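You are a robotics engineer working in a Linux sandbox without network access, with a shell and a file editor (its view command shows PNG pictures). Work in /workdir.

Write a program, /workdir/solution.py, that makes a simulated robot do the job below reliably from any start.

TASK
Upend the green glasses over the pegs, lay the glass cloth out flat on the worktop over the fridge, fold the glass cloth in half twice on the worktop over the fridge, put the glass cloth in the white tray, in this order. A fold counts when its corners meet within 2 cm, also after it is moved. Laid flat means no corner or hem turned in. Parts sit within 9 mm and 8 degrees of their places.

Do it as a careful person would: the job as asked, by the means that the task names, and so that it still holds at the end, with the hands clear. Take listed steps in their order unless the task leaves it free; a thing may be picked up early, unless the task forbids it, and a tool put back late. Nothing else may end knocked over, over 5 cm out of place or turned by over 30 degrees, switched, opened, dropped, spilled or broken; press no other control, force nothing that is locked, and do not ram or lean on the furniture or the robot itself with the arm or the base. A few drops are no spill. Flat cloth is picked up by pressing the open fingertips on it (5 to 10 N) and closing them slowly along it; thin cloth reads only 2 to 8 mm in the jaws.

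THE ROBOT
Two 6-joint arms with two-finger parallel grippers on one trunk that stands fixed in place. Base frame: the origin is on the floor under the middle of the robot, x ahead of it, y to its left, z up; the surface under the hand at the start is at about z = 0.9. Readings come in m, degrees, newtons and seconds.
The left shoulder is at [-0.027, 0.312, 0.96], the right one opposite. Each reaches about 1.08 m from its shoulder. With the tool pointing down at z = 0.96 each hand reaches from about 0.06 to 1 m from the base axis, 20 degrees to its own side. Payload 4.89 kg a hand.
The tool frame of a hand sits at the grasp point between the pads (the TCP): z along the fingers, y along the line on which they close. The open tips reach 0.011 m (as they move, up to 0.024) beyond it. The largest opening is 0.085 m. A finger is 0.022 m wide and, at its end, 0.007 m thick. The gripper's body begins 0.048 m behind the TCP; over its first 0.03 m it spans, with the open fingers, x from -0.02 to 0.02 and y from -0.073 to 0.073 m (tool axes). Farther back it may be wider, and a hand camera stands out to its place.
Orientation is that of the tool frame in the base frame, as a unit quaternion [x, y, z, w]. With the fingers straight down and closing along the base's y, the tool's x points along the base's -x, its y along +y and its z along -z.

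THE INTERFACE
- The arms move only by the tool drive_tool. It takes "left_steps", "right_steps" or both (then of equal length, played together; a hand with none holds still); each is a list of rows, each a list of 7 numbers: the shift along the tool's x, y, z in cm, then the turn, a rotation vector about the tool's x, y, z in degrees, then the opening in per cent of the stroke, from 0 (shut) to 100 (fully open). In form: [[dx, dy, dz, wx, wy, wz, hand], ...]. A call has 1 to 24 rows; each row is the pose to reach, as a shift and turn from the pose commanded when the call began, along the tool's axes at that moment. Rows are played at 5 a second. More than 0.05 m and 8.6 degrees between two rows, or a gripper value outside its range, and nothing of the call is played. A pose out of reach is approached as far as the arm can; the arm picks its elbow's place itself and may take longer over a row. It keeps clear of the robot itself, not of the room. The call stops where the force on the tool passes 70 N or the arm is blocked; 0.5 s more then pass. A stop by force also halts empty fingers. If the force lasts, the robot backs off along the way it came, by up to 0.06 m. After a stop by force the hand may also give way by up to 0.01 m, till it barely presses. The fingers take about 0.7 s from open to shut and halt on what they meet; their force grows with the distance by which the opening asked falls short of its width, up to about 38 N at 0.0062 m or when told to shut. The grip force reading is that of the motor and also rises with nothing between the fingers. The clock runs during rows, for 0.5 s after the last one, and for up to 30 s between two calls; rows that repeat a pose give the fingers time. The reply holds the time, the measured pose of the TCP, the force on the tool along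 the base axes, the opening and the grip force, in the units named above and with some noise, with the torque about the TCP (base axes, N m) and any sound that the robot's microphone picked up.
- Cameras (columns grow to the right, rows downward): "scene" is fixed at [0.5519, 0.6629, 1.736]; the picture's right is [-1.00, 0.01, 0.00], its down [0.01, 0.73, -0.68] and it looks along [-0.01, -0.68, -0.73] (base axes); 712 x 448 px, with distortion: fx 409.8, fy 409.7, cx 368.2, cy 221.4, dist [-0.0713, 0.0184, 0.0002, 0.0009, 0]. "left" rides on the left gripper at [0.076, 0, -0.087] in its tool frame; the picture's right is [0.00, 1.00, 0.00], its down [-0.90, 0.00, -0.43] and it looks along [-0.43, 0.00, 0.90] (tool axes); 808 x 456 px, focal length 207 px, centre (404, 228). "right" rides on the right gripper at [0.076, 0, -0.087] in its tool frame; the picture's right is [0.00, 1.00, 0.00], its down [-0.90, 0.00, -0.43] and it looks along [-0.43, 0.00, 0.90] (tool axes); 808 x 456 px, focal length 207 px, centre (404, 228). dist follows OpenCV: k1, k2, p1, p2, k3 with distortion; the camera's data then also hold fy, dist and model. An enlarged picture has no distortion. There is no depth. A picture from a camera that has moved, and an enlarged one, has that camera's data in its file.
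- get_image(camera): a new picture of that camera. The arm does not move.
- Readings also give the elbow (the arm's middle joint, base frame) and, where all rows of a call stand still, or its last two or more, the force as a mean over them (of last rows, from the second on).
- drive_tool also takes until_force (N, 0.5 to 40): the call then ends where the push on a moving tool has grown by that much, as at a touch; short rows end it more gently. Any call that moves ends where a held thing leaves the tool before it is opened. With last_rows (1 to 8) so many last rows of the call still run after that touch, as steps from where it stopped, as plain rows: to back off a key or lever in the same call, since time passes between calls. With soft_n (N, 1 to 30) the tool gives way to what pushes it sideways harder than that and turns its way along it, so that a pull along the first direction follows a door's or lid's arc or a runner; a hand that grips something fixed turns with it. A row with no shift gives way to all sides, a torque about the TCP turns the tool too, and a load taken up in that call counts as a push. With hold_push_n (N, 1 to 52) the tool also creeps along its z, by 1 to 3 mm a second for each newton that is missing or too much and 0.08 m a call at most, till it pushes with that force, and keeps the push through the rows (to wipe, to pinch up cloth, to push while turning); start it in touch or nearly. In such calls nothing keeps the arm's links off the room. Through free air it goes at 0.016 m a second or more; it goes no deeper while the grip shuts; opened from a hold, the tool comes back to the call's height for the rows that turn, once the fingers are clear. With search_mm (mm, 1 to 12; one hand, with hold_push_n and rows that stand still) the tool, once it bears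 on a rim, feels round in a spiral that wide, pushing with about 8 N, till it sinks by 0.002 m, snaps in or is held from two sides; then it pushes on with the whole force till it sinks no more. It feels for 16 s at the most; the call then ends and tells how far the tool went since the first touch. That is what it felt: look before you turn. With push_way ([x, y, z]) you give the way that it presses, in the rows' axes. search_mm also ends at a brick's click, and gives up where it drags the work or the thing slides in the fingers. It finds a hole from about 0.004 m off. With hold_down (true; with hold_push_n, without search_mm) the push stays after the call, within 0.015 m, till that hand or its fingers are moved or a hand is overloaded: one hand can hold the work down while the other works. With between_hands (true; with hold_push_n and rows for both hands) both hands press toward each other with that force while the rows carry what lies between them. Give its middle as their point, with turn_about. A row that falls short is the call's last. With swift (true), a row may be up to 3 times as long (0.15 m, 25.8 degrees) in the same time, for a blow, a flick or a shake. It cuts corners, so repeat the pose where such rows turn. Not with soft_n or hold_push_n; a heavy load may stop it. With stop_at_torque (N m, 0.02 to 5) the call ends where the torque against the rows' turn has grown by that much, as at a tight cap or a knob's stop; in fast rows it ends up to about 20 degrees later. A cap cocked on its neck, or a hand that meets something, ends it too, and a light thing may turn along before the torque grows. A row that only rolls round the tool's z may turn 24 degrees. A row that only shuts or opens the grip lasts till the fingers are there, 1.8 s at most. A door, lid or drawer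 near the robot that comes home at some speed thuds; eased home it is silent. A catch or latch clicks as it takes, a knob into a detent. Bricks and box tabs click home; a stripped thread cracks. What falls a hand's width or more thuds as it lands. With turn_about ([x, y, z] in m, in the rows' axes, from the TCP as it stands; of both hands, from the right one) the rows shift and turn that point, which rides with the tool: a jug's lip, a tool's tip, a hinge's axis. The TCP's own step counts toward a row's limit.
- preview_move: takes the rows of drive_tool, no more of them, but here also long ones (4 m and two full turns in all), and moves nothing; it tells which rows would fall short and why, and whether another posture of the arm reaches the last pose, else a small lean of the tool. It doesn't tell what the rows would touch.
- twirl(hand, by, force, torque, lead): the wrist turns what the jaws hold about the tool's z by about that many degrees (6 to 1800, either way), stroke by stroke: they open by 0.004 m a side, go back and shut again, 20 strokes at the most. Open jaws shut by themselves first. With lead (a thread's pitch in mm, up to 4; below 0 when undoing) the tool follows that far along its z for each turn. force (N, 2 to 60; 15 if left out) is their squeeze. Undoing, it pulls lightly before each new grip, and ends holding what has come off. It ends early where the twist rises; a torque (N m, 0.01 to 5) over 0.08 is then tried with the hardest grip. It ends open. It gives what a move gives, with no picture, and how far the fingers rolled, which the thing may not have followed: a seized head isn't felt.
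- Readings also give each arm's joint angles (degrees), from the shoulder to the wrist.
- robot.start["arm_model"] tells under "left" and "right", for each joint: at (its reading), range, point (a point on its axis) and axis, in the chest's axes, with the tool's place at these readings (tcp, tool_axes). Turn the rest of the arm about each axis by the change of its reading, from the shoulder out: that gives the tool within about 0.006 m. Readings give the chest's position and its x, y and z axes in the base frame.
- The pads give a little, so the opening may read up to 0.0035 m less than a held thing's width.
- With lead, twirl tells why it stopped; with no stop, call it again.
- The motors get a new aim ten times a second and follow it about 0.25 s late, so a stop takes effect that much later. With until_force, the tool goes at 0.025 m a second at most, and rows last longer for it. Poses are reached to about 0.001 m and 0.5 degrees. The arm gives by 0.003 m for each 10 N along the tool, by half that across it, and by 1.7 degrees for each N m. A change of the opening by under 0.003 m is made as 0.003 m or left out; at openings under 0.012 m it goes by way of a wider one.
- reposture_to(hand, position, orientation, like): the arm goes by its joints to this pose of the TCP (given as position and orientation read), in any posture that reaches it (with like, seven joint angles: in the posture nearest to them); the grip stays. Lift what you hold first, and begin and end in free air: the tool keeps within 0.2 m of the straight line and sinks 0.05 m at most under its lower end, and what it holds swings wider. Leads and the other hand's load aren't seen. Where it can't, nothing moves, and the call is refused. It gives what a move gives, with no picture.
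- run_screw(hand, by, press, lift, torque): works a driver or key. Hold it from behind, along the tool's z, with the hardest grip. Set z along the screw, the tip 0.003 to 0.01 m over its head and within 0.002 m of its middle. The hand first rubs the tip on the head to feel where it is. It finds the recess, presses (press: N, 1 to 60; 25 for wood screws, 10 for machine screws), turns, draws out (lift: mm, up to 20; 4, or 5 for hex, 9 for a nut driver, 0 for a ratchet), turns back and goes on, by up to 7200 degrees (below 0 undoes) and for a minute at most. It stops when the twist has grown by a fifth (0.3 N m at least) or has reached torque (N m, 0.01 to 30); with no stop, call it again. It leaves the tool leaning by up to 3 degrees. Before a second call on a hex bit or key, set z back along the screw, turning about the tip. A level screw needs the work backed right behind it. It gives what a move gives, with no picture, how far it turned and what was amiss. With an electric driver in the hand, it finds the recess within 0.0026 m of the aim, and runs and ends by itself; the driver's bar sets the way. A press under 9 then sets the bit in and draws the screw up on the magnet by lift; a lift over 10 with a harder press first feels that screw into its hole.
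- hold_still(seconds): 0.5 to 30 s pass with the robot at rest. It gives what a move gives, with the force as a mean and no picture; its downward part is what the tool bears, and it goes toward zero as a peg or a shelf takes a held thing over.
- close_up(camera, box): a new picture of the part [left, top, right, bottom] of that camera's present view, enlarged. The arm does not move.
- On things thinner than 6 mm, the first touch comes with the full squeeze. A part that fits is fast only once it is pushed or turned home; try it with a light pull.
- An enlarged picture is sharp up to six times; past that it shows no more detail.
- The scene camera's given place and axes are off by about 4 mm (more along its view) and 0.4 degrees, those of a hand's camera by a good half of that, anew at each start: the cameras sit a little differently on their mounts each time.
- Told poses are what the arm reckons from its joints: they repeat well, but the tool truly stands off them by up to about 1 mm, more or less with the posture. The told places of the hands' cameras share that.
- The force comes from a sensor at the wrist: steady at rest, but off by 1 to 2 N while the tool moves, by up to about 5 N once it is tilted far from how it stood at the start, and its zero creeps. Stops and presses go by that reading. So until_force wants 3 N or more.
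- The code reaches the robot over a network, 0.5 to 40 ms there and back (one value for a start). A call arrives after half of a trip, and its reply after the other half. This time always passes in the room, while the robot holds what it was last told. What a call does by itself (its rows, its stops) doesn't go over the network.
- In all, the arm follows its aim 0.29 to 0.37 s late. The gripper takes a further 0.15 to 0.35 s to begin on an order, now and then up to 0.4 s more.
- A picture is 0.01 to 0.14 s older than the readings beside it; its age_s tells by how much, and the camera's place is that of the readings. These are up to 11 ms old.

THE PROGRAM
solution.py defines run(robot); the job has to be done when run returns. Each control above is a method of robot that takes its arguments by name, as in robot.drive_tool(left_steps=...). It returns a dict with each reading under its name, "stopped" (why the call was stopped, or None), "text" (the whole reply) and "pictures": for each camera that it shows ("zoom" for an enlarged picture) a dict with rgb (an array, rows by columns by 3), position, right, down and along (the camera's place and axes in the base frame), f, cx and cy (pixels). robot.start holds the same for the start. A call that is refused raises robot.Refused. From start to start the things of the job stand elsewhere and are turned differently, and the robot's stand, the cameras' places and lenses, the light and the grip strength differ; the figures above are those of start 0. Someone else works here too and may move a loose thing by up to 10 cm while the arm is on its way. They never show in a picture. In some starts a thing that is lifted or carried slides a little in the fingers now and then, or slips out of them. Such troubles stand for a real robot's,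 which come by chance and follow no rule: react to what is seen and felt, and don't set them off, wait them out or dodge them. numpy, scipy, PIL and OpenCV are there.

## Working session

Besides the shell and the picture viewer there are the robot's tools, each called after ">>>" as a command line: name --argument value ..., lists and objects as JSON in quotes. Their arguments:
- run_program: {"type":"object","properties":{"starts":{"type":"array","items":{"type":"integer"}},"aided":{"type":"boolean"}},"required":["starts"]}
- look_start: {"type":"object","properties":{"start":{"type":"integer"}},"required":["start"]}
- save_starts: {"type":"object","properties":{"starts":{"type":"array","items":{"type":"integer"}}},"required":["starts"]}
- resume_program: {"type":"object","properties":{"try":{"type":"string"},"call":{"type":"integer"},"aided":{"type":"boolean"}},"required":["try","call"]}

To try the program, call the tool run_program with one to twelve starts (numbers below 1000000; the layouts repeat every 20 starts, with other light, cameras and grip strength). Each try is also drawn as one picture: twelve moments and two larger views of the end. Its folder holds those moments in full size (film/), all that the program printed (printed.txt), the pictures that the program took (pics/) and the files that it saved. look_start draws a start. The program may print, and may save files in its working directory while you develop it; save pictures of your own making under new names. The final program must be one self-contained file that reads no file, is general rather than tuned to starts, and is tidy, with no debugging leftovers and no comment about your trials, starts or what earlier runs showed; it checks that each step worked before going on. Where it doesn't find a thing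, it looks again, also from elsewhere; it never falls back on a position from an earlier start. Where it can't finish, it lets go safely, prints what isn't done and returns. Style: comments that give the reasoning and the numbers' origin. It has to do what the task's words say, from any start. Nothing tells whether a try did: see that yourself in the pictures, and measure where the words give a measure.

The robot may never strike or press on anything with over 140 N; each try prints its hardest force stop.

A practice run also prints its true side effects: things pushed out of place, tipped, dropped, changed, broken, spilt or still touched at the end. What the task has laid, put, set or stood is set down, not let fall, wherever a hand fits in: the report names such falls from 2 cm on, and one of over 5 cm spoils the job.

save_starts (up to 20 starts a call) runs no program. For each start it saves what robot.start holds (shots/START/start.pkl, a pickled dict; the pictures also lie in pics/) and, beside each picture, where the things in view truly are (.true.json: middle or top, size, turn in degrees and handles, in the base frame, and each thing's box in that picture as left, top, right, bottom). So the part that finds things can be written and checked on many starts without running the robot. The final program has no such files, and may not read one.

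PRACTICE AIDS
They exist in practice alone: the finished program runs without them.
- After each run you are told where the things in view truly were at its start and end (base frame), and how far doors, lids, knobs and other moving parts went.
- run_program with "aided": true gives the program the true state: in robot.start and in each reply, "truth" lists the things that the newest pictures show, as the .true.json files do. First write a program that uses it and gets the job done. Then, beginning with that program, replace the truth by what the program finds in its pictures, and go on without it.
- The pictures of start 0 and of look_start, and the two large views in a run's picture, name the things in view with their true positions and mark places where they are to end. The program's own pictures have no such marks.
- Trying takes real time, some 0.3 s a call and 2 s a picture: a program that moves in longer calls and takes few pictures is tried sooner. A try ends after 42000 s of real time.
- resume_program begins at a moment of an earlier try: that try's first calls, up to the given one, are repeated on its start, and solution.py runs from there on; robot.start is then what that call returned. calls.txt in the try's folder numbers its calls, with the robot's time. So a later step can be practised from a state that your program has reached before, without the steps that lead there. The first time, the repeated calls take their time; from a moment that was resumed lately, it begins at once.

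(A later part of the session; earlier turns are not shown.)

```bash
mkdir -p /workdir/src /workdir/exp; cd /workdir; cat > src/a_core.py <<'EOF'
import math

import cv2
import numpy as np
from scipy import ndimage, optimize
from scipy.spatial.transform import Rotation

SIDES = ("left", "right")
X, Y, Z = np.eye(3)
STROKE = 0.085


class Trouble(Exception):
    """A step that did not work and cannot be put right."""


def unit(v):
    v = np.asarray(v, float)
    return v / (np.linalg.norm(v) + 1e-12)


def norm(v):
    return float(np.linalg.norm(v))


def at(xy, z):
    return np.array([xy[0], xy[1], z], float)


def heading(degrees):
    return np.array([math.cos(math.radians(degrees)), math.sin(math.radians(degrees)), 0.0])


def bearing(v):
    return math.degrees(math.atan2(v[1], v[0]))


def spin(axis, degrees):
    return Rotation.from_rotvec(unit(axis) * math.radians(degrees)).as_matrix()


def down(yaw=0.0, lean=0.0):
    """Tool axes with the fingers down, their tips leaning by `lean` toward the heading `yaw`.

    The jaws close level and across that heading; the camera is on the side away from it.
    """
    return spin(Z, yaw) @ spin(Y, -lean) @ np.diag([-1.0, 1.0, -1.0])


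class Pose:
    """A place p and axes R (columns x, y, z)."""

    def __init__(self, p, R):
        self.p, self.R = np.array(p, float), np.array(R, float)

    def __matmul__(self, other):
        return Pose(self.p + self.R @ other.p, self.R @ other.R)

    def inverse(self):
        return Pose(-self.R.T @ self.p, self.R.T)

    def shifted(self, by):
        return Pose(self.p + by, self.R)

    def back(self, by):
        return Pose(self.p - by * self.R[:, 2], self.R)

    def turn_to(self, other):
        return Rotation.from_matrix(self.R.T @ other.R).as_rotvec()

    def toward(self, other, share):
        turn = Rotation.from_rotvec(self.turn_to(other) * share).as_matrix()
        return Pose(self.p + share * (other.p - self.p), self.R @ turn)


class Arm:
    """Kinematics of one arm, from the model that the robot tells."""

    def __init__(self, model, chest):
        self.used = [i for i, axis in enumerate(model["axis"]) if norm(axis) > 0.5]
        self.zero = np.radians(model["at"])[self.used]
        self.limits = np.radians(model["range"])[self.used]
        self.axes = np.array([unit(chest.R @ model["axis"][i]) for i in self.used])
        self.points = np.array([chest.p + chest.R @ model["point"][i] for i in self.used])
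        tool_axes = Rotation.from_matrix(np.array(model["tool_axes"]).T).as_matrix()
        self.tool = chest @ Pose(model["tcp"], tool_axes)
        self.skew = np.array([np.cross(np.eye(3), a) for a in self.axes])

    def forward(self, q):
        """The tool's pose, and each joint's point and axis, at the joint angles q."""
        R, t = np.eye(3), np.zeros(3)
        points, axes = np.empty((6, 3)), np.empty((6, 3))
        for i, angle in enumerate(q - self.zero):
            points[i], axes[i] = R @ self.points[i] + t, R @ self.axes[i]
            K = self.skew[i]
            R = R @ (np.eye(3) + math.sin(angle) * K + (1 - math.cos(angle)) * K @ K)
            t = points[i] - R @ self.points[i]
        return Pose(R @ self.tool.p + t, R @ self.tool.R), points, axes

    def solve(self, pose, q):
        """The joint angles for a pose, by Newton's method from the nearby angles q, or None."""
        q = np.array(q, float)
        for _ in range(25):
            tool, points, axes = self.forward(q)
            error = np.r_[pose.p - tool.p, tool.R @ tool.turn_to(pose)]
            if norm(error[:3]) < 3e-4 and norm(error[3:]) < 2e-3:
                return q
            J = np.vstack([np.cross(axes, tool.p - points).T, axes.T])
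            step = J.T @ np.linalg.solve(J @ J.T + 1e-5 * np.eye(6), error)
            q += step * min(1.0, 0.4 / np.abs(step).max())
        return None


class Picture:
    """A picture with its camera: from the room to pixels and back."""

    def __init__(self, data):
        self.rgb = np.ascontiguousarray(data["rgb"])
        self.p = np.array(data["position"], float)
        self.R = np.array([unit(data[k]) for k in ("right", "down", "along")]).T
        self.K = np.array([[data["f"], 0, data["cx"]], [0, data.get("fy", data["f"]), data["cy"]], [0, 0, 1.0]])
        self.dist = np.array(data.get("dist", np.zeros(5)), float)

    def pixels(self, points):
        c = (np.asarray(points, float) - self.p) @ self.R
        depth = np.maximum(c[..., 2], 1e-3)
        x, y = c[..., 0] / depth, c[..., 1] / depth
        if self.dist.any():
            k1, k2, p1, p2, k3 = self.dist[:5]
            r2 = np.minimum(x * x + y * y, 2.0)
            k = 1 + r2 * (k1 + r2 * (k2 + r2 * k3))
            x, y = x * k + 2 * p1 * x * y + p2 * (r2 + 2 * x * x), y * k + p1 * (r2 + 2 * y * y) + 2 * p2 * x * y
        return np.stack([x * self.K[0, 0] + self.K[0, 2], y * self.K[1, 1] + self.K[1, 2]], -1)

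    def rays(self, pixels):
        flat = cv2.undistortPoints(np.asarray(pixels, float).reshape(-1, 1, 2), self.K, self.dist).reshape(-1, 2)
        return np.c_[flat, np.ones(len(flat))] @ self.R.T

    def on_level(self, pixels, z):
        rays = self.rays(pixels)
        return self.p + rays * ((z - self.p[2]) / rays[:, 2:])


class Body:
    """The robot's controls in terms of poses in the base frame."""

    def __init__(self, robot):
        self.robot = robot
        self.last = robot.start
        chest = Pose(robot.start["chest position"], np.array(robot.start["chest axes"]).T)
        self.arms = {s: Arm(robot.start["arm_model"][s], chest) for s in SIDES}
        self.aim = {s: self.pose(s) for s in SIDES}
        self.opening = {s: min(STROKE, self.width(s)) for s in SIDES}

    def pose(self, side):
        return Pose(self.last[side + "_position"], Rotation.from_quat(self.last[side + "_orientation"]).as_matrix())

    def joints(self, side):
        return np.radians(self.last[side + "_joint angles"])[self.arms[side].used]

    def width(self, side):
        return self.last[side + "_width"]

    def force(self, side):
        return np.array(self.last[side + "_contact_force"])

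    def note(self, reply):
        self.last = {**self.last, **reply}
        return reply

    def play(self, tracks, **options):
        """Play rows of (pose, opening) for one or both hands; tells why it stopped, or None."""
        count = max(len(t) for t in tracks.values())
        for first in range(0, count, 24):
            rows, ends = {}, {}
            for side, track in tracks.items():
                origin = self.aim[side]
                part = [track[min(i, len(track) - 1)] for i in range(first, min(first + 24, count))]
                rows[side + "_steps"] = [
                    [*map(float, 100 * origin.R.T @ (pose.p - origin.p)), *map(float, np.degrees(origin.turn_to(pose))),
                     float(np.clip(100 * opening / STROKE, 0, 100))] for pose, opening in part]
                ends[side] = part[-1]
            reply = self.note(self.robot.drive_tool(**rows, **options))
            for side, (pose, opening) in ends.items():
                self.opening[side] = opening
                self.aim[side] = self.pose(side) if reply["stopped"] or options else pose
            if reply["stopped"]:
                return reply["stopped"]
        return None

    def tracks(self, ways, step=0.04, turn=7.5, settle=1):
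        """Rows along straight legs through the given poses, the hands keeping pace leg by leg."""
        tracks = {s: [] for s in ways}
        here = {s: self.aim[s] for s in ways}
        for leg in range(max(len(w) for w in ways.values())):
            goal = {s: w[min(leg, len(w) - 1)] for s, w in ways.items()}
            n = max(max(norm(goal[s].p - here[s].p) / step, math.degrees(norm(here[s].turn_to(goal[s]))) / turn)
                    for s in ways)
            n = max(1, math.ceil(n))
            for s in ways:
                tracks[s] += [(here[s].toward(goal[s], (i + 1) / n), self.opening[s]) for i in range(n)]
            here = goal
        return {s: t + t[-1:] * settle for s, t in tracks.items()}

    def move(self, step=0.04, turn=7.5, **ways):
        ways = {s: w if isinstance(w, list) else [w] for s, w in ways.items()}
        return self.play(self.tracks(ways, step, turn))

    def jaws(self, rows=3, **openings):
        return self.play({s: [(self.aim[s], w)] * rows for s, w in openings.items()})

    def look(self, camera, box=None):
        if box is None:
            return Picture(self.note(self.robot.get_image(camera=camera))["pictures"][camera])
        return Picture(self.note(self.robot.close_up(camera=camera, box=[int(v) for v in box]))["pictures"]["zoom"])

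EOF
cat > exp/e1.py <<'EOF'
def run(robot):
    import time
    b = Body(robot)
    t=time.time()
    print(b.move(right=Pose([0.60,-0.35,1.22],down(0,0)), left=Pose([0.45,0.25,1.25],down(0,0))))
    print(b.last['text']); print(time.time()-t)
    r=robot.get_image(camera='right'); print(r['text'], {k:(v if k!='rgb' else v.shape) for k,v in r['pictures']['right'].items()}); print(time.time()-t)
    r=robot.close_up(camera='right',box=[300,100,500,260]); print(r['text'], {k:(v if k!='rgb' else v.shape) for k,v in r['pictures']['zoom'].items()}); print(time.time()-t)
    b.move(right=Pose([0.72,-0.32,1.16],down(0,20)))
    print(b.last['text'])
    b.look('right')
    b.look('right',[250,40,560,260])
    b.move(right=Pose([0.5,-0.28,1.15],down(0,0)))
    b.look('right',[250,20,560,260])
    # one hand looks at the other
    b.move(right=Pose([0.5,-0.2,1.15],down(0,0)), left=Pose([0.5,0.10,1.2],down(-90,65)))
    print(b.last['text'])
    b.look('left')
    b.look('scene')
    b.move(right=Pose([0.5,-0.2,1.15],down(90,0)))
    b.look('left')
    print(b.last['text'])
    for s in SIDES:
        T=b.arms[s].forward(b.joints(s))[0]; print(T.p-b.pose(s).p, np.degrees(T.turn_to(b.pose(s))), b.aim[s].p-b.pose(s).p)
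    print(time.time()-t)
EOF
cat > mk.sh <<'EOF'
#!/bin/bash
# mk.sh [experiment]: joins the parts (and an experiment's run) into solution.py
cd /workdir; cat src/*.py $@ > solution.py; python3 -m py_compile solution.py
EOF
chmod +x mk.sh; ./mk.sh exp/e1.py
```

```text
(no output)
```

>>> run_program --starts '[0]' --aided true

```text
start 0: the program ran to its end; ended at 13 s after 13 calls; force stops 0; side effects: none; picture: runs/003_start0/film.png
truly, at the start (base frame, m): peg board middle [0.861, -0.254, 0.947], turned -72.0 degrees; green juice glass middle [0.638, -0.128, 0.97], turned -93.0 degrees; green juice glass middle [0.671, -0.285, 0.97], turned -112.0 degrees; green juice glass middle [0.689, -0.37, 0.97], turned -83.0 degrees; green juice glass middle [0.68, -0.442, 0.97], turned -90.0 degrees; green juice glass middle [0.675, -0.522, 0.97], turned -99.0 degrees; glass cloth middle [0.473, -0.271, 0.916], its own corners [[0.364, -0.347, 0.901], [0.594, -0.361, 0.903], [0.588, -0.199, 0.901], [0.357, -0.215, 0.901]], 28% lying open; worktop over the fridge top [0.57, 0.06, 0.9], turned -90.0 degrees; cloth tray top [0.454, -0.483, 0.904], turned -1.0 degrees; white tray middle [0.454, -0.483, 0.915], turned -1.0 degrees
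truly, at the end (base frame, m): peg board middle [0.861, -0.254, 0.947], turned -72.0 degrees; green juice glass middle [0.638, -0.128, 0.97], turned -93.0 degrees; green juice glass middle [0.671, -0.285, 0.97], turned -112.0 degrees; green juice glass middle [0.689, -0.37, 0.97], turned -83.0 degrees; green juice glass middle [0.68, -0.442, 0.97], turned -90.0 degrees; green juice glass middle [0.675, -0.522, 0.97], turned -99.0 degrees; glass cloth middle [0.473, -0.271, 0.916], its own corners [[0.364, -0.347, 0.901], [0.594, -0.361, 0.903], [0.588, -0.199, 0.901], [0.357, -0.215, 0.901]], 28% lying open; worktop over the fridge top [0.57, 0.06, 0.9], turned -90.0 degrees; cloth tray top [0.454, -0.483, 0.904], turned -1.0 degrees; white tray middle [0.454, -0.483, 0.915], turned -1.0 degrees
469881534576416
taken {'position': array([ 0.5241, -0.351 ,  1.3076]), 'right': array([ 0.0029,  1.    , -0.0014]), 'down': array([ 0.9018, -0.002 ,  0.4321]), 'along': array([ 0.4321, -0.0026, -0.9018]), 'f': 206.9, 'cx': 404.0, 'cy': 228.0, 'age_s': 0.03, 'rgb': (456, 808, 3)}
2.1882078647613525
2.85 times; it has an f, cx and cy of its own {'position': array([ 0.524 , -0.3511,  1.3077]), 'right': array([ 0.003 ,  1.    , -0.0014]), 'down': array([ 0.9017, -0.0021,  0.4323]), 'along': array([ 0.4323, -0.0026, -0.9017]), 'f': 589.6, 'cx': 415.4, 'cy': 364.8, 'age_s': 0.036, 'rgb': (456, 808, 3)}
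2.686779737472534
time: 4.0
left_position: [0.4498, 0.2501, 1.2503]
left_orientation: [0.0, 1.0, 0.0, 0.0]
left_contact_force: [0.5, 0.2, 0.0]
left_ft_torque: [-0.03, 0.07, 0.01]
left_width: 0.085
left_gripper_force: 0.0
left_joint angles: [5.2, -9.7, 0.0, 82.9, 73.2, 90.0, 5.2]
left_elbow: [-0.0118, 0.4199, 1.3789]
right_position: [0.72, -0.3199, 1.1598]
right_orientation: [0.002, 0.985, 0.0, 0.172]
right_contact_force: [-0.2, 0.2, -0.9]
right_ft_torque: [-0.02, -0.13, -0.08]
right_width: 0.085
right_gripper_force: 0.0
right_joint angles: [-3.4, 11.6, 0.0, 81.7, 113.1, 88.8, -3.0]
right_elbow: [0.146, -0.418, 1.3759]
right joints allow a turn about the tool's z of: [170.0, -170.0]
chest position: [0.0001, 0.0001, 0.9599]
chest axes: [[1.0, 0.0, -0.0001], [0.0, 1.0, 0.0], [0.0001, 0.0, 1.0]]
time: 9.9
left_position: [0.4997, 0.1, 1.2004]
left_orientation: [0.596, 0.597, -0.378, 0.381]
left_contact_force: [0.2, 1.9, -1.5]
left_ft_torque: [-0.33, -0.01, -0.07]
left_width: 0.085
left_gripper_force: 0.1
left_joint angles: [-4.4, -7.6, 0.0, 106.9, 90.5, 25.4, -99.8]
left_elbow: [0.0048, 0.409, 1.3809]
right_position: [0.4999, -0.2001, 1.1502]
right_orientation: [0.002, 1.0, 0.001, 0.0]
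right_contact_force: [0.3, -0.5, 0.0]
right_ft_torque: [0.07, 0.05, -0.01]
right_width: 0.085
right_gripper_force: 0.0
right_joint angles: [10.7, -2.6, 0.0, 91.5, 88.9, 89.9, 10.9]
right_elbow: [0.04, -0.4171, 1.3849]
left joints allow a turn about the tool's z of: [70.0, -270.0]
right joints allow a turn about the tool's z of: [160.0, -180.0]
chest position: [0.0001, 0.0001, 0.9599]
chest axes: [[1.0, 0.0, -0.0001], [0.0, 1.0, 0.0], [0.0001, 0.0, 1.0]]
taken
[ 3.85940339e-04  5.19068206e-05 -3.91509566e-04] [-0.07022303 -0.02162028 -0.04609005] [ 6.e-04 -1.e-04 -4.e-04]
[0.00010118 0.00029385 0.00045016] [-0.16063349 -0.00118153  0.02479675] [ 2.e-04  1.e-04 -2.e-04]
13.114090919494629
```

```bash
cd /workdir; ls runs/003_start0 runs/003_start0/pics; cat runs/003_start0/calls.txt | cut -c1-150; cat > mont.py <<'EOF'
import sys,cv2,numpy as np
# mont.py out cols scale files...
out,cols,scale=sys.argv[1],int(sys.argv[2]),float(sys.argv[3])
ims=[]
for f in sys.argv[4:]:
    im=cv2.imread(f)
    im=cv2.resize(im,None,fx=scale,fy=scale,interpolation=cv2.INTER_AREA if scale<1 else cv2.INTER_CUBIC)
    cv2.putText(im,f.split('/')[-1][:-4],(4,14),0,0.45,(0,255,255),1); ims.append(im)
h=max(i.shape[0] for i in ims); w=max(i.shape[1] for i in ims)
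ims=[cv2.copyMakeBorder(i,0,h-i.shape[0],0,w-i.shape[1],0) for i in ims]
while len(ims)%cols: ims.append(ims[0]*0)
cv2.imwrite(out,np.vstack([np.hstack(ims[i:i+cols]) for i in range(0,len(ims),cols)]))
EOF
python3 mont.py v/a.png 2 1 $(ls runs/003_start0/pics/*.png | tail -8)
```

```text
runs/003_start0:
calls.txt
film
film.png
pics
printed.txt
solution.py

runs/003_start0/pics:
000_left.json
000_left.png
000_right.json
000_right.png
000_scene.json
000_scene.png
002_right.json
002_right.png
003_zoom.json
003_zoom.png
005_right.json
005_right.png
006_zoom.json
006_zoom.png
009_zoom.json
009_zoom.png
011_left.json
011_left.png
012_scene.json
012_scene.png
014_left.json
014_left.png
1 2.3 s drive_tool
2 2.3 s get_image
3 2.3 s close_up
4 4.0 s drive_tool
5 4.0 s get_image
6 4.0 s close_up
7 6.0 s drive_tool
8 6.1 s close_up
9 9.9 s drive_tool
10 9.9 s get_image
11 10.0 s get_image
12 13.2 s drive_tool
13 13.2 s get_image
```

View /workdir/v/a.png

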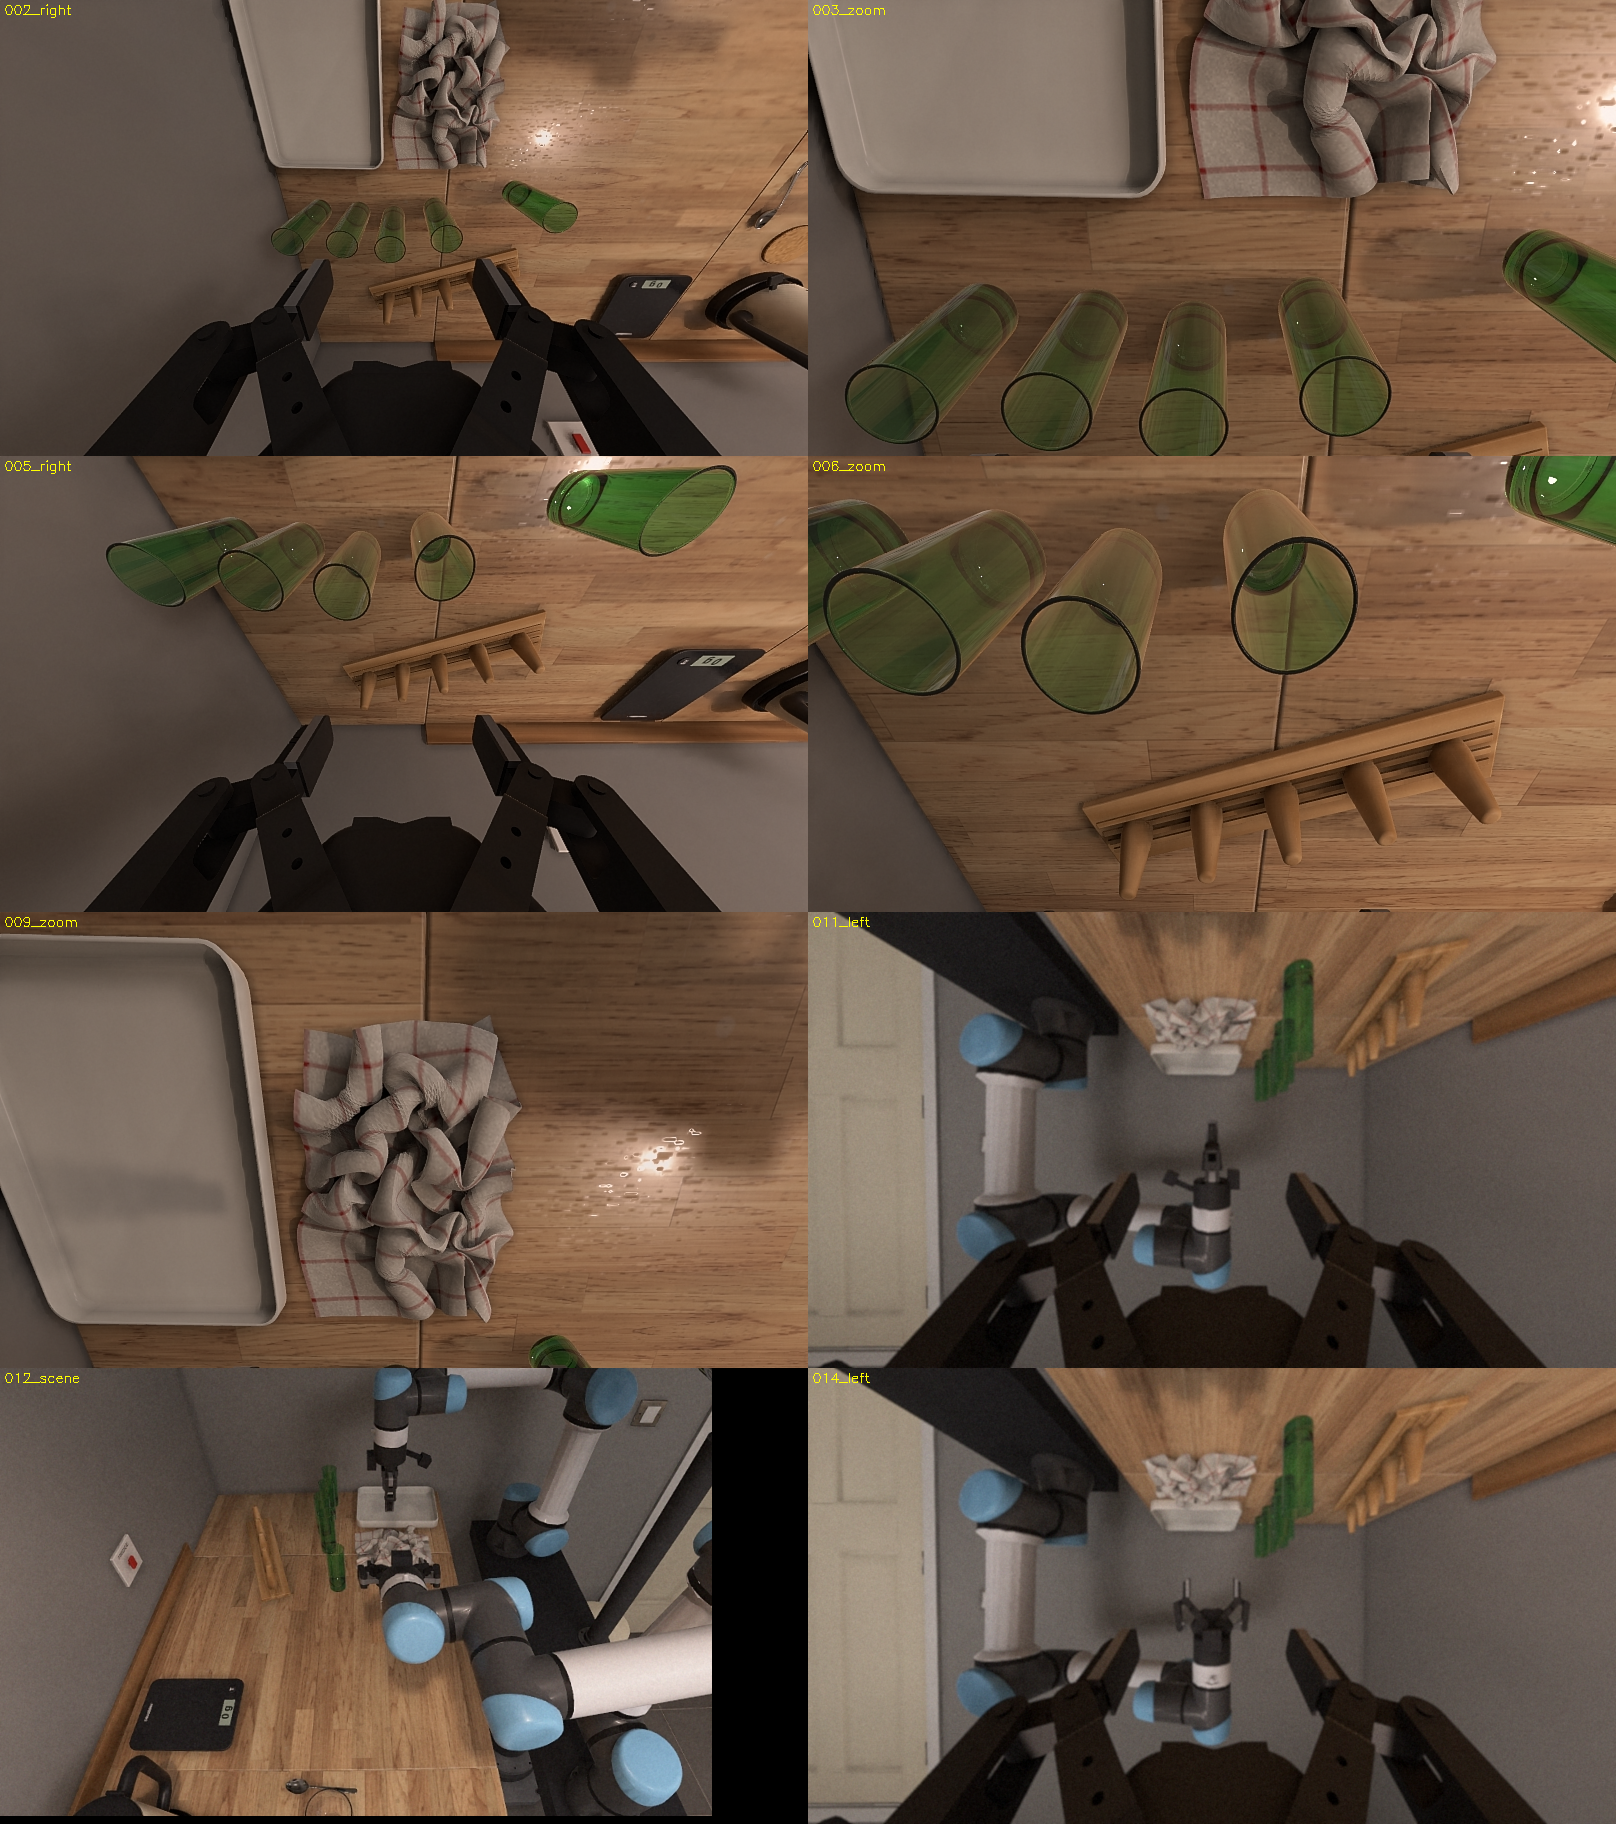

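```bash
cd /workdir; cat > tools.py <<'EOF'
import json,glob,pickle,sys,cv2,numpy as np
ns={}
for f in sorted(glob.glob('/workdir/src/*.py')): exec(compile(open(f).read(),f,'exec'),ns)
globals().update({k:v for k,v in ns.items() if not k.startswith('__')})
def load(f):
    f=f.replace('.png','').replace('.json','')
    d=json.load(open(f+'.json')); d['rgb']=cv2.imread(f+'.png')[:,:,::-1]
    return Picture(d)
def draw(im,pic,pts,col=(0,255,255),k=1,closed=True):
    px=(pic.pixels(pts)+0.5)*k-0.5
    cv2.polylines(im,[np.round(px*16).astype(np.int32)],closed,col,1,cv2.LINE_AA,4)
def ring(c,r,n=40):
    a=np.linspace(0,2*np.pi,n,endpoint=False); return np.array(c)+r*np.c_[np.cos(a),np.sin(a),0*a]
def big(pic,k=2):
    return cv2.resize(pic.rgb[:,:,::-1],None,fx=k,fy=k,interpolation=cv2.INTER_CUBIC)
def truth(s):
    T={}
    for c in ['scene','right','left']:
        for t in json.load(open(f'/workdir/shots/{s%20}/pics/000_{c}.true.json'))['things']:
            T[t['name']+str(t.get('centre',''))]=t
    T=list(T.values())
    return dict(glasses=np.array([t['centre'] for t in T if 'juice' in t['name']]),board=[t for t in T if t['name']=='peg board'][0],tray=[t for t in T if t['name']=='white tray'][0])
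EOF
python3 -c "
from tools import *
p=load('runs/003_start0/pics/006_zoom'); im=big(p)
c=np.array([.861,-.254,0]); u=heading(-72); v=heading(18)
for z in (.9,.915): draw(im,p,[c+a*.18*u+b*.04*v+z*Z for a,b in [(1,1),(1,-1),(-1,-1),(-1,1)]],k=2)
for i in range(-2,3):
    draw(im,p,ring(c+i*.07*u+.915*Z,.016),(255,0,0),k=2); draw(im,p,ring(c+i*.07*u+.99*Z,.007),(255,0,0),k=2)
for g in truth(0)['glasses']:
    draw(im,p,ring(at(g,1.04),.024),(0,0,255),k=2);draw(im,p,ring(at(g,.9),.021),(0,0,255),k=2)
cv2.imwrite('v/a.png',im)
p=load('runs/003_start0/pics/005_right')
print(p.on_level([[200,80],[295,268],[350,268],[600,268],[425,266]],.9))
p=load('runs/003_start0/pics/000_right')
print(p.on_level([[272,52],[495,50],[800,50],[780,180]],.9))
p=load('runs/003_start0/pics/000_scene')
print(p.on_level([[218,126],[440,126],[500,400],[200,401],[243,312],[237,381],[131,380],[153,312],[290,417],[357,422],[191,189]],.9))
"

```

```text
[[ 0.67309131 -0.57851049  0.9       ]
 [ 1.09393241 -0.61805523  0.9       ]
 [ 1.09473067 -0.46891318  0.9       ]
 [ 1.09836766  0.21060146  0.9       ]
 [ 1.0863082  -0.26598368  0.9       ]]
[[ 0.30185157 -0.5991539   0.9       ]
 [ 0.30066658 -0.26968926  0.9       ]
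 [ 0.30221631  0.17850851  0.9       ]
 [ 0.49331115  0.29818353  0.9       ]]
[[ 1.07742694 -0.58628141  0.9       ]
 [ 0.2795955  -0.57079158  0.9       ]
 [ 0.28379121  0.38168115  0.9       ]
 [ 0.88709957  0.37767758  0.9       ]
 [ 0.83701687  0.17303191  0.9       ]
 [ 0.81947926  0.33615733  0.9       ]
 [ 1.04555862  0.3361388   0.9       ]
 [ 1.05200831  0.17320997  0.9       ]
 [ 0.70148619  0.40790666  0.9       ]
 [ 0.57056794  0.41804328  0.9       ]
 [ 1.07981097 -0.251978    0.9       ]]
```

View /workdir/v/a.png

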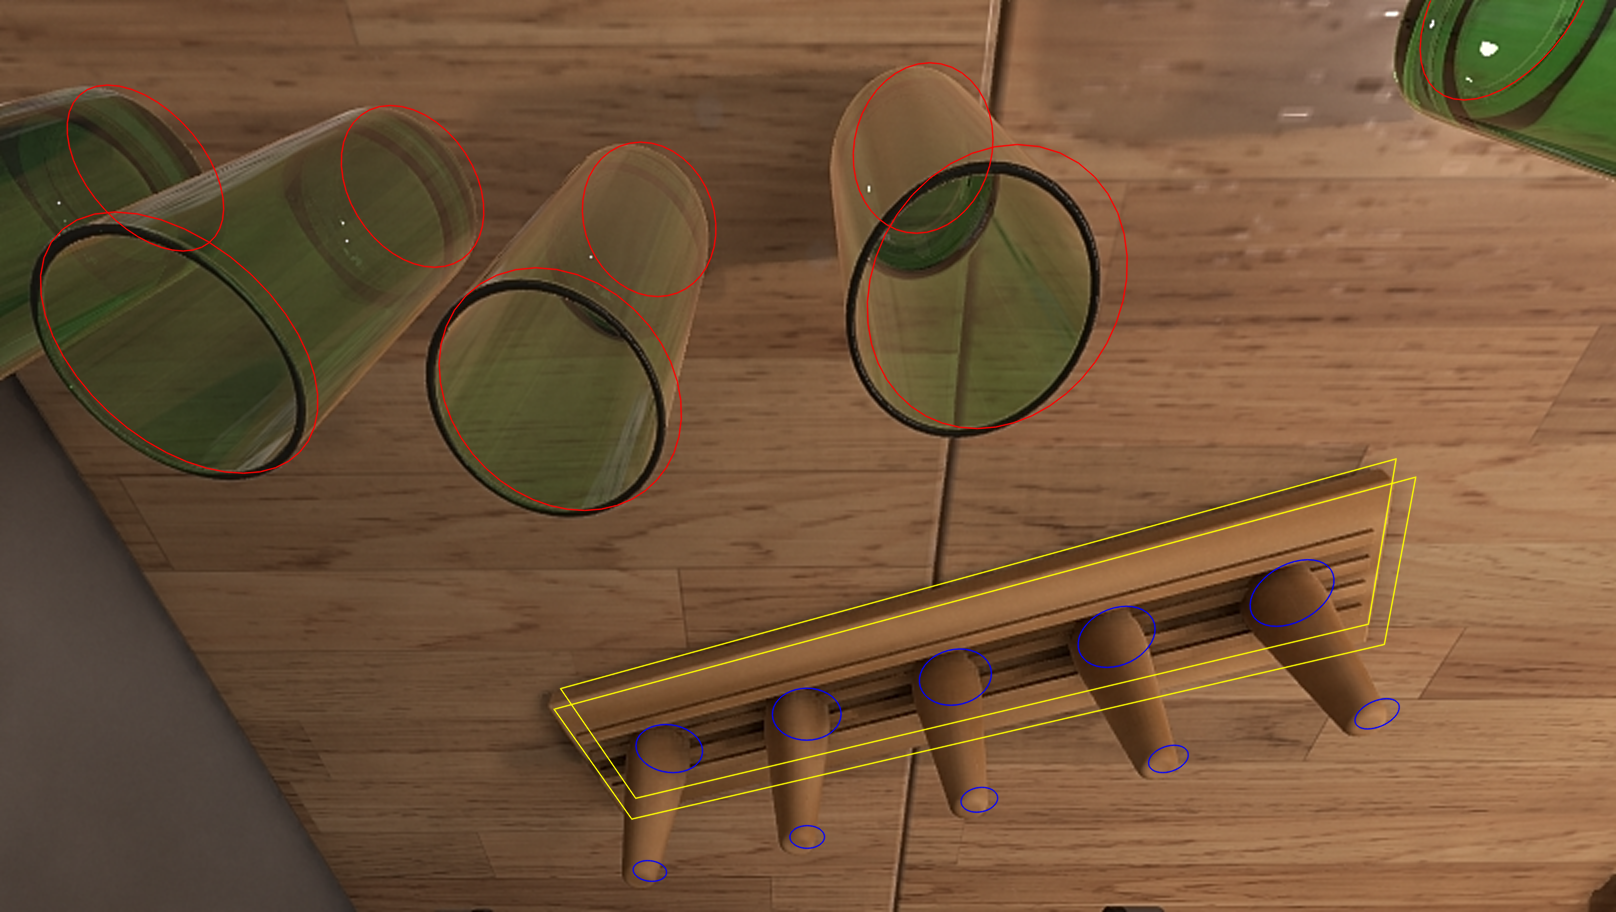

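```bash
cd /workdir; cat > exp/e1.py <<'EOF'
def run(robot):
    b = Body(robot)
    b.move(right=Pose([0.5,-0.25,1.25],down(0,0)), left=Pose([0.5,0.2,1.1],down(0,0)))
    b.move(right=Pose([0.5,-0.25,1.25],down(90,0)))
    b.move(right=Pose([0.5,-0.2,1.25],down(90,80)))
    def z():
        p=b.look('right'); c=p.pixels(b.pose('left').back(0.11).p); b.look('right',[c[0]-160,c[1]-90,c[0]+160,c[1]+90]); T=b.pose('left'); print(T.p.tolist(),T.R.tolist(),b.width('left'))
    z()
    b.move(left=Pose([0.5,0.2,1.1],down(-90,0)))
    z()
    b.jaws(left=0.048); z()
    b.jaws(left=0.0,rows=6); z()
    print(b.last['text'])
EOF
./mk.sh exp/e1.py
```

```text
(no output)
```

>>> run_program --starts '[0]'

```text
start 0: the program ran to its end; ended at 17 s after 14 calls; force stops 0; side effects: none; picture: runs/004_start0/film.png
truly, at the start (base frame, m): peg board middle [0.861, -0.254, 0.947], turned -72.0 degrees; green juice glass middle [0.638, -0.128, 0.97], turned -93.0 degrees; green juice glass middle [0.671, -0.285, 0.97], turned -112.0 degrees; green juice glass middle [0.689, -0.37, 0.97], turned -83.0 degrees; green juice glass middle [0.68, -0.442, 0.97], turned -90.0 degrees; green juice glass middle [0.675, -0.522, 0.97], turned -99.0 degrees; glass cloth middle [0.473, -0.271, 0.916], its own corners [[0.364, -0.347, 0.901], [0.594, -0.361, 0.903], [0.588, -0.199, 0.901], [0.357, -0.215, 0.901]], 28% lying open; worktop over the fridge top [0.57, 0.06, 0.9], turned -90.0 degrees; cloth tray top [0.454, -0.483, 0.904], turned -1.0 degrees; white tray middle [0.454, -0.483, 0.915], turned -1.0 degrees
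truly, at the end (base frame, m): peg board middle [0.861, -0.254, 0.947], turned -72.0 degrees; green juice glass middle [0.638, -0.128, 0.97], turned -93.0 degrees; green juice glass middle [0.671, -0.285, 0.97], turned -112.0 degrees; green juice glass middle [0.689, -0.37, 0.97], turned -83.0 degrees; green juice glass middle [0.68, -0.442, 0.97], turned -90.0 degrees; green juice glass middle [0.675, -0.522, 0.97], turned -99.0 degrees; glass cloth middle [0.473, -0.271, 0.916], its own corners [[0.364, -0.347, 0.901], [0.594, -0.361, 0.903], [0.588, -0.199, 0.901], [0.357, -0.215, 0.901]], 28% lying open; worktop over the fridge top [0.57, 0.06, 0.9], turned -90.0 degrees; cloth tray top [0.454, -0.483, 0.904], turned -1.0 degrees; teaspoon middle [0.65, 0.415, 0.907], turned -4.0 degrees; small wine glass middle [0.62, 0.495, 0.976], turned -90.0 degrees; kitchen scale tare button middle [0.864, 0.205, 0.919], slid to -0.0 (shut 0.0, open 0.002); white tray middle [0.454, -0.483, 0.915], turned -1.0 degrees
truly, parts that move: kitchen scale tare button slides from 0 (shut) to 2 (open) mm: -0 at the start, -0 to -0 on the way, -0 at the end
[0.4998, 0.2004, 1.1005] [[-0.9999980000019999, -0.001999998000002, 0.0], [-0.001999998000002, 0.9999980000019999, 0.0], [-0.0, 0.0, -1.0]] 0.085
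[0.4996, 0.2003, 1.1006] [[0.0014134240322040137, 0.9999950055687912, -0.002826848064408186], [0.9999990011137585, -0.0014134240322040137, 1.9977724836806477e-06], [-1.9977724836806477e-06, -0.002826848064408186, -0.999996004455033]] 0.085
[0.4996, 0.2003, 1.1006] [[0.0, 0.99999599879964, -0.0028288486545963794], [1.0, 0.0, 0.0], [0.0, -0.0028288486545963794, -0.9999959987996401]] 0.0484
[0.4996, 0.2003, 1.1006] [[0.0, 0.99999599879964, -0.0028288486545963794], [1.0, 0.0, 0.0], [0.0, -0.0028288486545963794, -0.9999959987996401]] 0.0
2.52 times; it has an f, cx and cy of its own
```

```bash
cd /workdir; python3 -c "
from tools import *
ims=[]
for f in sorted(glob.glob('runs/004_start0/pics/*zoom.png')):
    p=load(f)
    # rectify onto plane y=0.2 ; 2.4 px/mm
    k=2.2; u,v=np.meshgrid(np.arange(-110*k,110*k),np.arange(-210*k,35*k))
    P=np.stack([0.4997+u/k/1000,0.2003+0*u,1.1006-v/k/1000],-1)
    m=p.pixels(P).astype(np.float32); im=cv2.remap(p.rgb[:,:,::-1],m[...,0],m[...,1],1)
    im=np.clip(255*(im/255.)**0.5,0,255).astype(np.uint8)
    for x in range(-100,101,20): cv2.line(im,(int((x+110)*k),0),(int((x+110)*k),2000),(0,255,255) if x==0 else (0,160,0),1); cv2.putText(im,str(x),(int((x+110)*k)+2,10),0,.35,(0,0,255))
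    for y in range(-200,21,20): cv2.line(im,(0,int((y+210)*k)),(2000,int((y+210)*k)),(0,255,255) if y==0 else (0,160,0),1); cv2.putText(im,str(y),(0,int((y+210)*k)-2),0,.35,(0,0,255))
    ims.append(im)
cv2.imwrite('v/a.png',np.vstack([np.hstack(ims[:2]),np.hstack(ims[2:])]))
"

```

```text
(no output)
```

View /workdir/v/a.png

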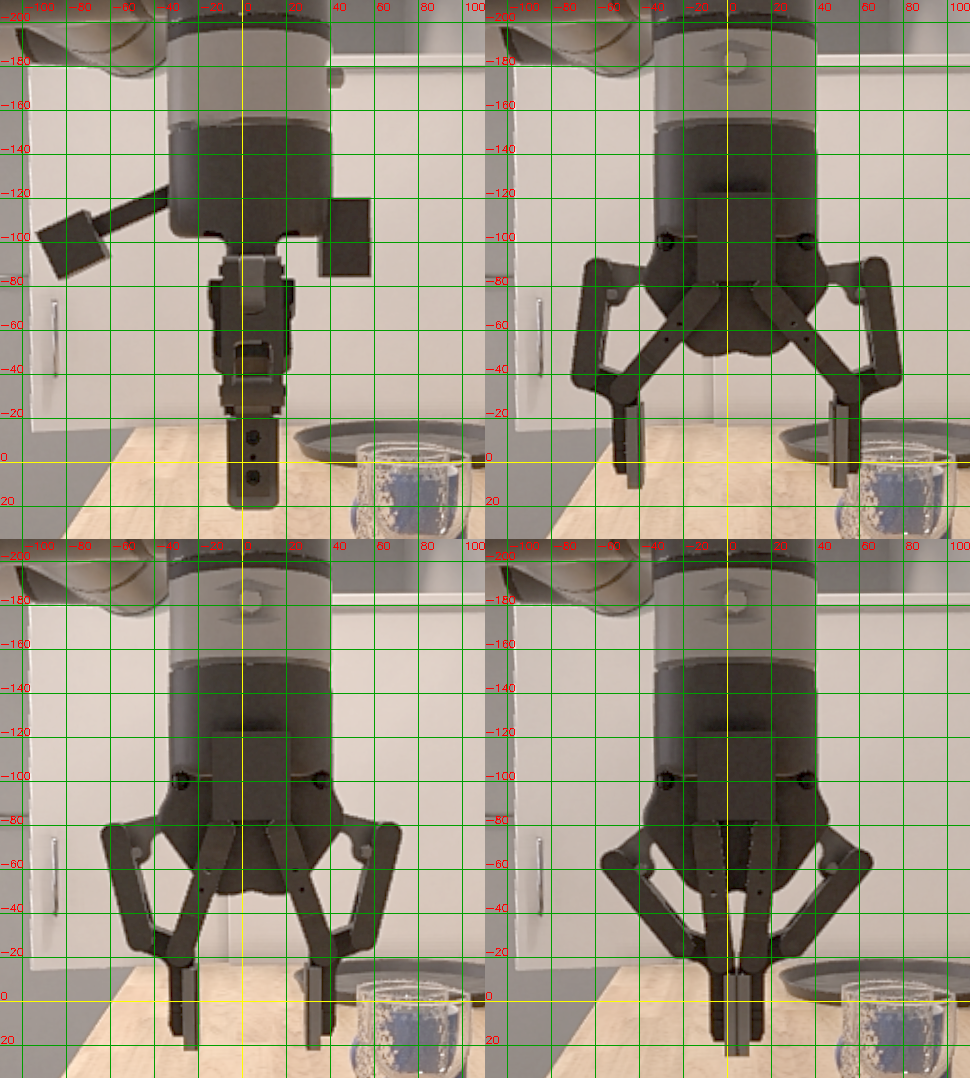

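```bash
cd /workdir; python3 - <<'EOF'
s=open('src/a_core.py').read()
a=s.index('class Pose:'); b=s.index('class Picture:')
new='''def turned(R, v):
    return np.einsum("...ij,...j->...i", R, v)


class Pose:
    """A place p and axes R (columns x, y, z), or a stack of them."""

    def __init__(self, p, R):
        self.p, self.R = np.array(p, float), np.array(R, float)

    def __matmul__(self, other):
        return Pose(self.p + turned(self.R, other.p), self.R @ other.R)

    def __getitem__(self, index):
        return Pose(self.p[index], self.R[index])

    def inverse(self):
        return Pose(-self.R.T @ self.p, self.R.T)

    def shifted(self, by):
        return Pose(self.p + by, self.R)

    def back(self, by):
        return Pose(self.p - by * self.R[..., 2], self.R)

    def turn_to(self, other):
        return Rotation.from_matrix(np.swapaxes(self.R, -1, -2) @ other.R).as_rotvec()

    def toward(self, other, share):
        turn = Rotation.from_rotvec(self.turn_to(other) * share).as_matrix()
        return Pose(self.p + share * (other.p - self.p), self.R @ turn)


def stack(poses):
    return Pose([pose.p for pose in poses], [pose.R for pose in poses])


def tip(opening):
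    """How far the fingertips reach beyond the TCP: they swing on 57 mm links, 11 mm open, 24 mm shut."""
    return math.sqrt(0.057 ** 2 - (opening / 2 - 0.0055) ** 2) - 0.0324


def hand_balls(opening):
    """Balls (x, y, z, radius; tool axes) that cover a hand, after its outline in the other hand's camera."""
    end, half = tip(opening), opening / 2
    balls = [(0, 0, z, 0.042) for z in (-0.125, -0.16, -0.2, -0.24, -0.27)]          # body and wrist
    balls += [(0.083, 0, -0.1, 0.022), (0.055, 0, -0.113, 0.012)]                     # camera on its stalk
    for s in (-1, 1):
        balls += [(x, s * (half + 0.0065), end - z, 0.0075) for x in (-0.0045, 0.0045)
                  for z in (0.006, 0.016, 0.026, 0.036)]                              # finger
        balls += [(x, s * (half + 0.003), end - 0.046, 0.01) for x in (-0.01, 0.01)]  # inner link
        knuckle, root = np.array([0, s * (half + 0.02), end - 0.05]), np.array([0, s * 0.06, end - 0.093])
        balls += [(*(knuckle + t * (root - knuckle)), 0.014) for t in (0, 0.33, 0.67, 1)]
        balls += [(0, s * 0.015, -0.068, 0.024), (0, s * 0.02, -0.09, 0.025)]         # palm
        balls += [(-0.043, s * 0.006, -0.097, 0.019)]                                 # box at the back
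    return np.array(balls)


class Arm:
    """Kinematics of one arm, from the model that the robot tells; all of it works on stacks."""

    def __init__(self, model, chest):
        self.used = [i for i, axis in enumerate(model["axis"]) if norm(axis) > 0.5]
        self.zero = np.radians(model["at"])[self.used]
        self.limits = np.radians(model["range"])[self.used]
        self.axes = np.array([unit(chest.R @ model["axis"][i]) for i in self.used])
        self.points = np.array([chest.p + chest.R @ model["point"][i] for i in self.used])
        tool_axes = Rotation.from_matrix(np.array(model["tool_axes"]).T).as_matrix()
        self.tool = chest @ Pose(model["tcp"], tool_axes)

    def forward(self, q):
        """The tool's pose, and each joint's point and axis, at the joint angles q (n by 6)."""
        link = Pose(np.zeros((len(q), 3)), np.tile(np.eye(3), (len(q), 1, 1)))
        points, axes = [], []
        for point, axis, angle in zip(self.points, self.axes, (q - self.zero).T):
            points.append(link.p + link.R @ point)
            axes.append(link.R @ axis)
            R = link.R @ Rotation.from_rotvec(angle[:, None] * axis).as_matrix()
            link = Pose(points[-1] - R @ point, R)
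        return link @ self.tool, np.stack(points, 1), np.stack(axes, 1)

    def solve(self, pose, q):
        """Joint angles for the poses, by Newton's method from the nearby angles q, and which are sound.

        Sound means reached, 8 degrees inside the joints' ranges, and 15 degrees off the straight
        elbow and the straight wrist, where the arm would have to whip round.
        """
        for _ in range(12):
            tool, points, axes = self.forward(q)
            error = np.c_[pose.p - tool.p, turned(tool.R, tool.turn_to(pose))]
            reached = np.abs(error).max(1) < 5e-4
            if reached.all():
                break
            Jt = np.concatenate([np.cross(axes, tool.p[:, None] - points), axes], 2)
            step = turned(Jt, np.linalg.solve(np.swapaxes(Jt, 1, 2) @ Jt + 1e-5 * np.eye(6), error[..., None])[..., 0])
            q = q + step * np.minimum(1.0, 0.4 / (np.abs(step).max(1, keepdims=True) + 1e-9))
        inside = np.minimum(q - self.limits[:, 0], self.limits[:, 1] - q).min(1) > math.radians(8)
        bent = (q[:, 2] > math.radians(15)) & (np.abs(np.sin(q[:, 4])) > math.sin(math.radians(15)))
        return q, reached & inside & bent

    def balls(self, q, opening):
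        """Middles (n by m by 3) and radii of balls that cover the hand, the wrist and the forearm."""
        tool, points, _ = self.forward(q)
        hand = hand_balls(opening)
        elbow, wrist, side_wrist = points[:, 2], points[:, 3], points[:, 4]
        arm = [elbow + t * (wrist - elbow) for t in (0, 0.33, 0.67, 1)] + [(wrist + side_wrist) / 2, side_wrist]
        middles = tool.p[:, None] + np.einsum("nij,mj->nmi", tool.R, hand[:, :3])
        return np.concatenate([middles, np.stack(arm, 1)], 1), np.r_[hand[:, 3], 0.075, 0.05, 0.05, 0.06, 0.055, 0.06]

    def trace(self, legs, q, opening, steps=6):
        """Follow straight legs from the angles q: whether each way is sound, its end angles and its balls."""
        count = len(legs[-1].p)
        q = np.tile(q, (count, 1)) if q.ndim == 1 else q
        here, sound, swept = self.forward(q)[0], np.ones(count, bool), []
        for goal in legs:
            for share in np.arange(1, steps + 1) / steps:
                q, good = self.solve(here.toward(goal, share), q)
                sound &= good
                swept.append(self.balls(q, opening))
            here = goal
        return sound, q, (np.concatenate([m for m, _ in swept], 1), np.concatenate([r for _, r in swept]))


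'''
open('src/a_core.py','w').write(s[:a]+new+s[b:])
EOF
cat > t_hand.py <<'EOF'
from tools import *
class R: pass
r=R(); r.start=pickle.load(open('shots/0/start.pkl','rb')); b=Body(r)
np.set_printoptions(precision=0,suppress=True,linewidth=200)
def frames(H,hd,phi,roll):
    # left tool; its -x points to the end that the right hand takes
    L=Pose(H,down(hd,90-phi)@spin(Z,roll))
    a=-L.R[:,0]; l=L.R[:,2]; c=np.cross(a,l)
    # frame in which a is up and c is heading 0
    F=np.array([c,np.cross(a,c),a]).T
    return L,F
for H,hd,phi,roll in [((.55,-.02,1.06),-50,35,0),((.55,-.02,1.06),-70,35,0),((.55,-.02,1.06),-60,40,15),((.55,-.02,1.06),-60,40,-15),((.55,0.02,1.05),-75,45,0),((.55,0.02,1.05),-65,30,0)]:
    L,F=frames(np.array(H),hd,phi,roll)
    ok,ql,bl=b.arms['left'].trace([stack([L.back(.1)]),stack([L])],b.joints('left'),0.075)
    print(H,hd,phi,roll,'left',ok,np.degrees(ql),'low',round((bl[0][0,:,2]-bl[1]).min(),3))
    for th in (0,25,50):
        T=Pose(np.array(H)+F[:,2]*.053,F@down(0,th))
        ok,q,br=b.arms['right'].trace([stack([Pose([.55,-.15,1.2],down(0,th))]),stack([T])],b.joints('right'),0.07)
        out=[]
        for d in (0,np.pi):
            m1,r1=b.arms['left'].balls(ql+[0,0,0,0,0,d],0.07); m2,r2=b.arms['right'].balls(q,0.07)
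            out.append(round((np.linalg.norm(m1[0][:,None]-m2[0][None],axis=2)-r1[:,None]-r2[None]).min(),3))
        print('   ',th,ok,np.degrees(q),out)
EOF
python3 t_hand.py
```

```text
(0.55, -0.02, 1.06) -50 35 0 left [ True] [[ 22.  11. 119. 182.  67. -17.]] low 1.027
    0 [ True] [[ 13.  22.  72.  75.  59. -32.]] [np.float64(0.02), np.float64(0.009)]
    25 [ True] [[  9.   9.  98. 113.  48. -21.]] [np.float64(0.02), np.float64(0.011)]
    50 [ True] [[  7.   6. 118. 164.  44.   2.]] [np.float64(0.02), np.float64(0.016)]
(0.55, -0.02, 1.06) -70 35 0 left [ True] [[ 15.  12. 116. 167.  48. -39.]] low 1.027
    0 [ True] [[ 11.  13.  86.  93.  56. -11.]] [np.float64(0.02), np.float64(0.009)]
    25 [ True] [[ 10.   3. 108. 135.  54.   6.]] [np.float64(0.02), np.float64(0.011)]
    50 [ True] [[ 14.   3. 123. 180.  63.  24.]] [np.float64(0.02), np.float64(0.016)]
(0.55, -0.02, 1.06) -60 40 15 left [ True] [[ 19.  10. 116. 168.  60. -44.]] low 1.035
    0 [ True] [[  8.   8.  97. 105.  48. -17.]] [np.float64(0.02), np.float64(0.009)]
    25 [ True] [[  7.   2. 118. 154.  45.   6.]] [np.float64(0.02), np.float64(0.011)]
    50 [ True] [[ 10.   9. 129. 206.  56.  29.]] [np.float64(0.02), np.float64(0.016)]
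(0.55, -0.02, 1.06) -60 40 -15 left [ True] [[ 19.  10. 116. 168.  60. -14.]] low 1.035
    0 [ True] [[ 12.  30.  59.  59.  59. -32.]] [np.float64(0.02), np.float64(0.009)]
    25 [ True] [[  9.  14.  88.  97.  49. -19.]] [np.float64(0.02), np.float64(0.011)]
    50 [ True] [[  8.   6. 111. 145.  45.   3.]] [np.float64(0.02), np.float64(0.016)]
(0.55, 0.02, 1.05) -75 45 0 left [ True] [[ 12.   8. 113. 146.  51. -54.]] low 1.033
    0 [ True] [[ 11.  14.  92. 101.  45.  -6.]] [np.float64(0.02), np.float64(0.009)]
    25 [ True] [[ 12.   7. 112. 150.  48.  19.]] [np.float64(0.02), np.float64(0.011)]
    50 [ True] [[ 17.  10. 123. 193.  65.  39.]] [np.float64(0.02), np.float64(0.016)]
(0.55, 0.02, 1.05) -65 30 0 left [ True] [[ 10.  11. 123. 180.  45. -35.]] low 1.006
    0 [ True] [[ 17.  18.  80.  93.  60. -10.]] [np.float64(0.02), np.float64(0.009)]
    25 [ True] [[ 16.   7. 103. 134.  59.   5.]] [np.float64(0.02), np.float64(0.011)]
    50 [ True] [[ 19.   7. 119. 179.  66.  20.]] [np.float64(0.02), np.float64(0.016)]
```

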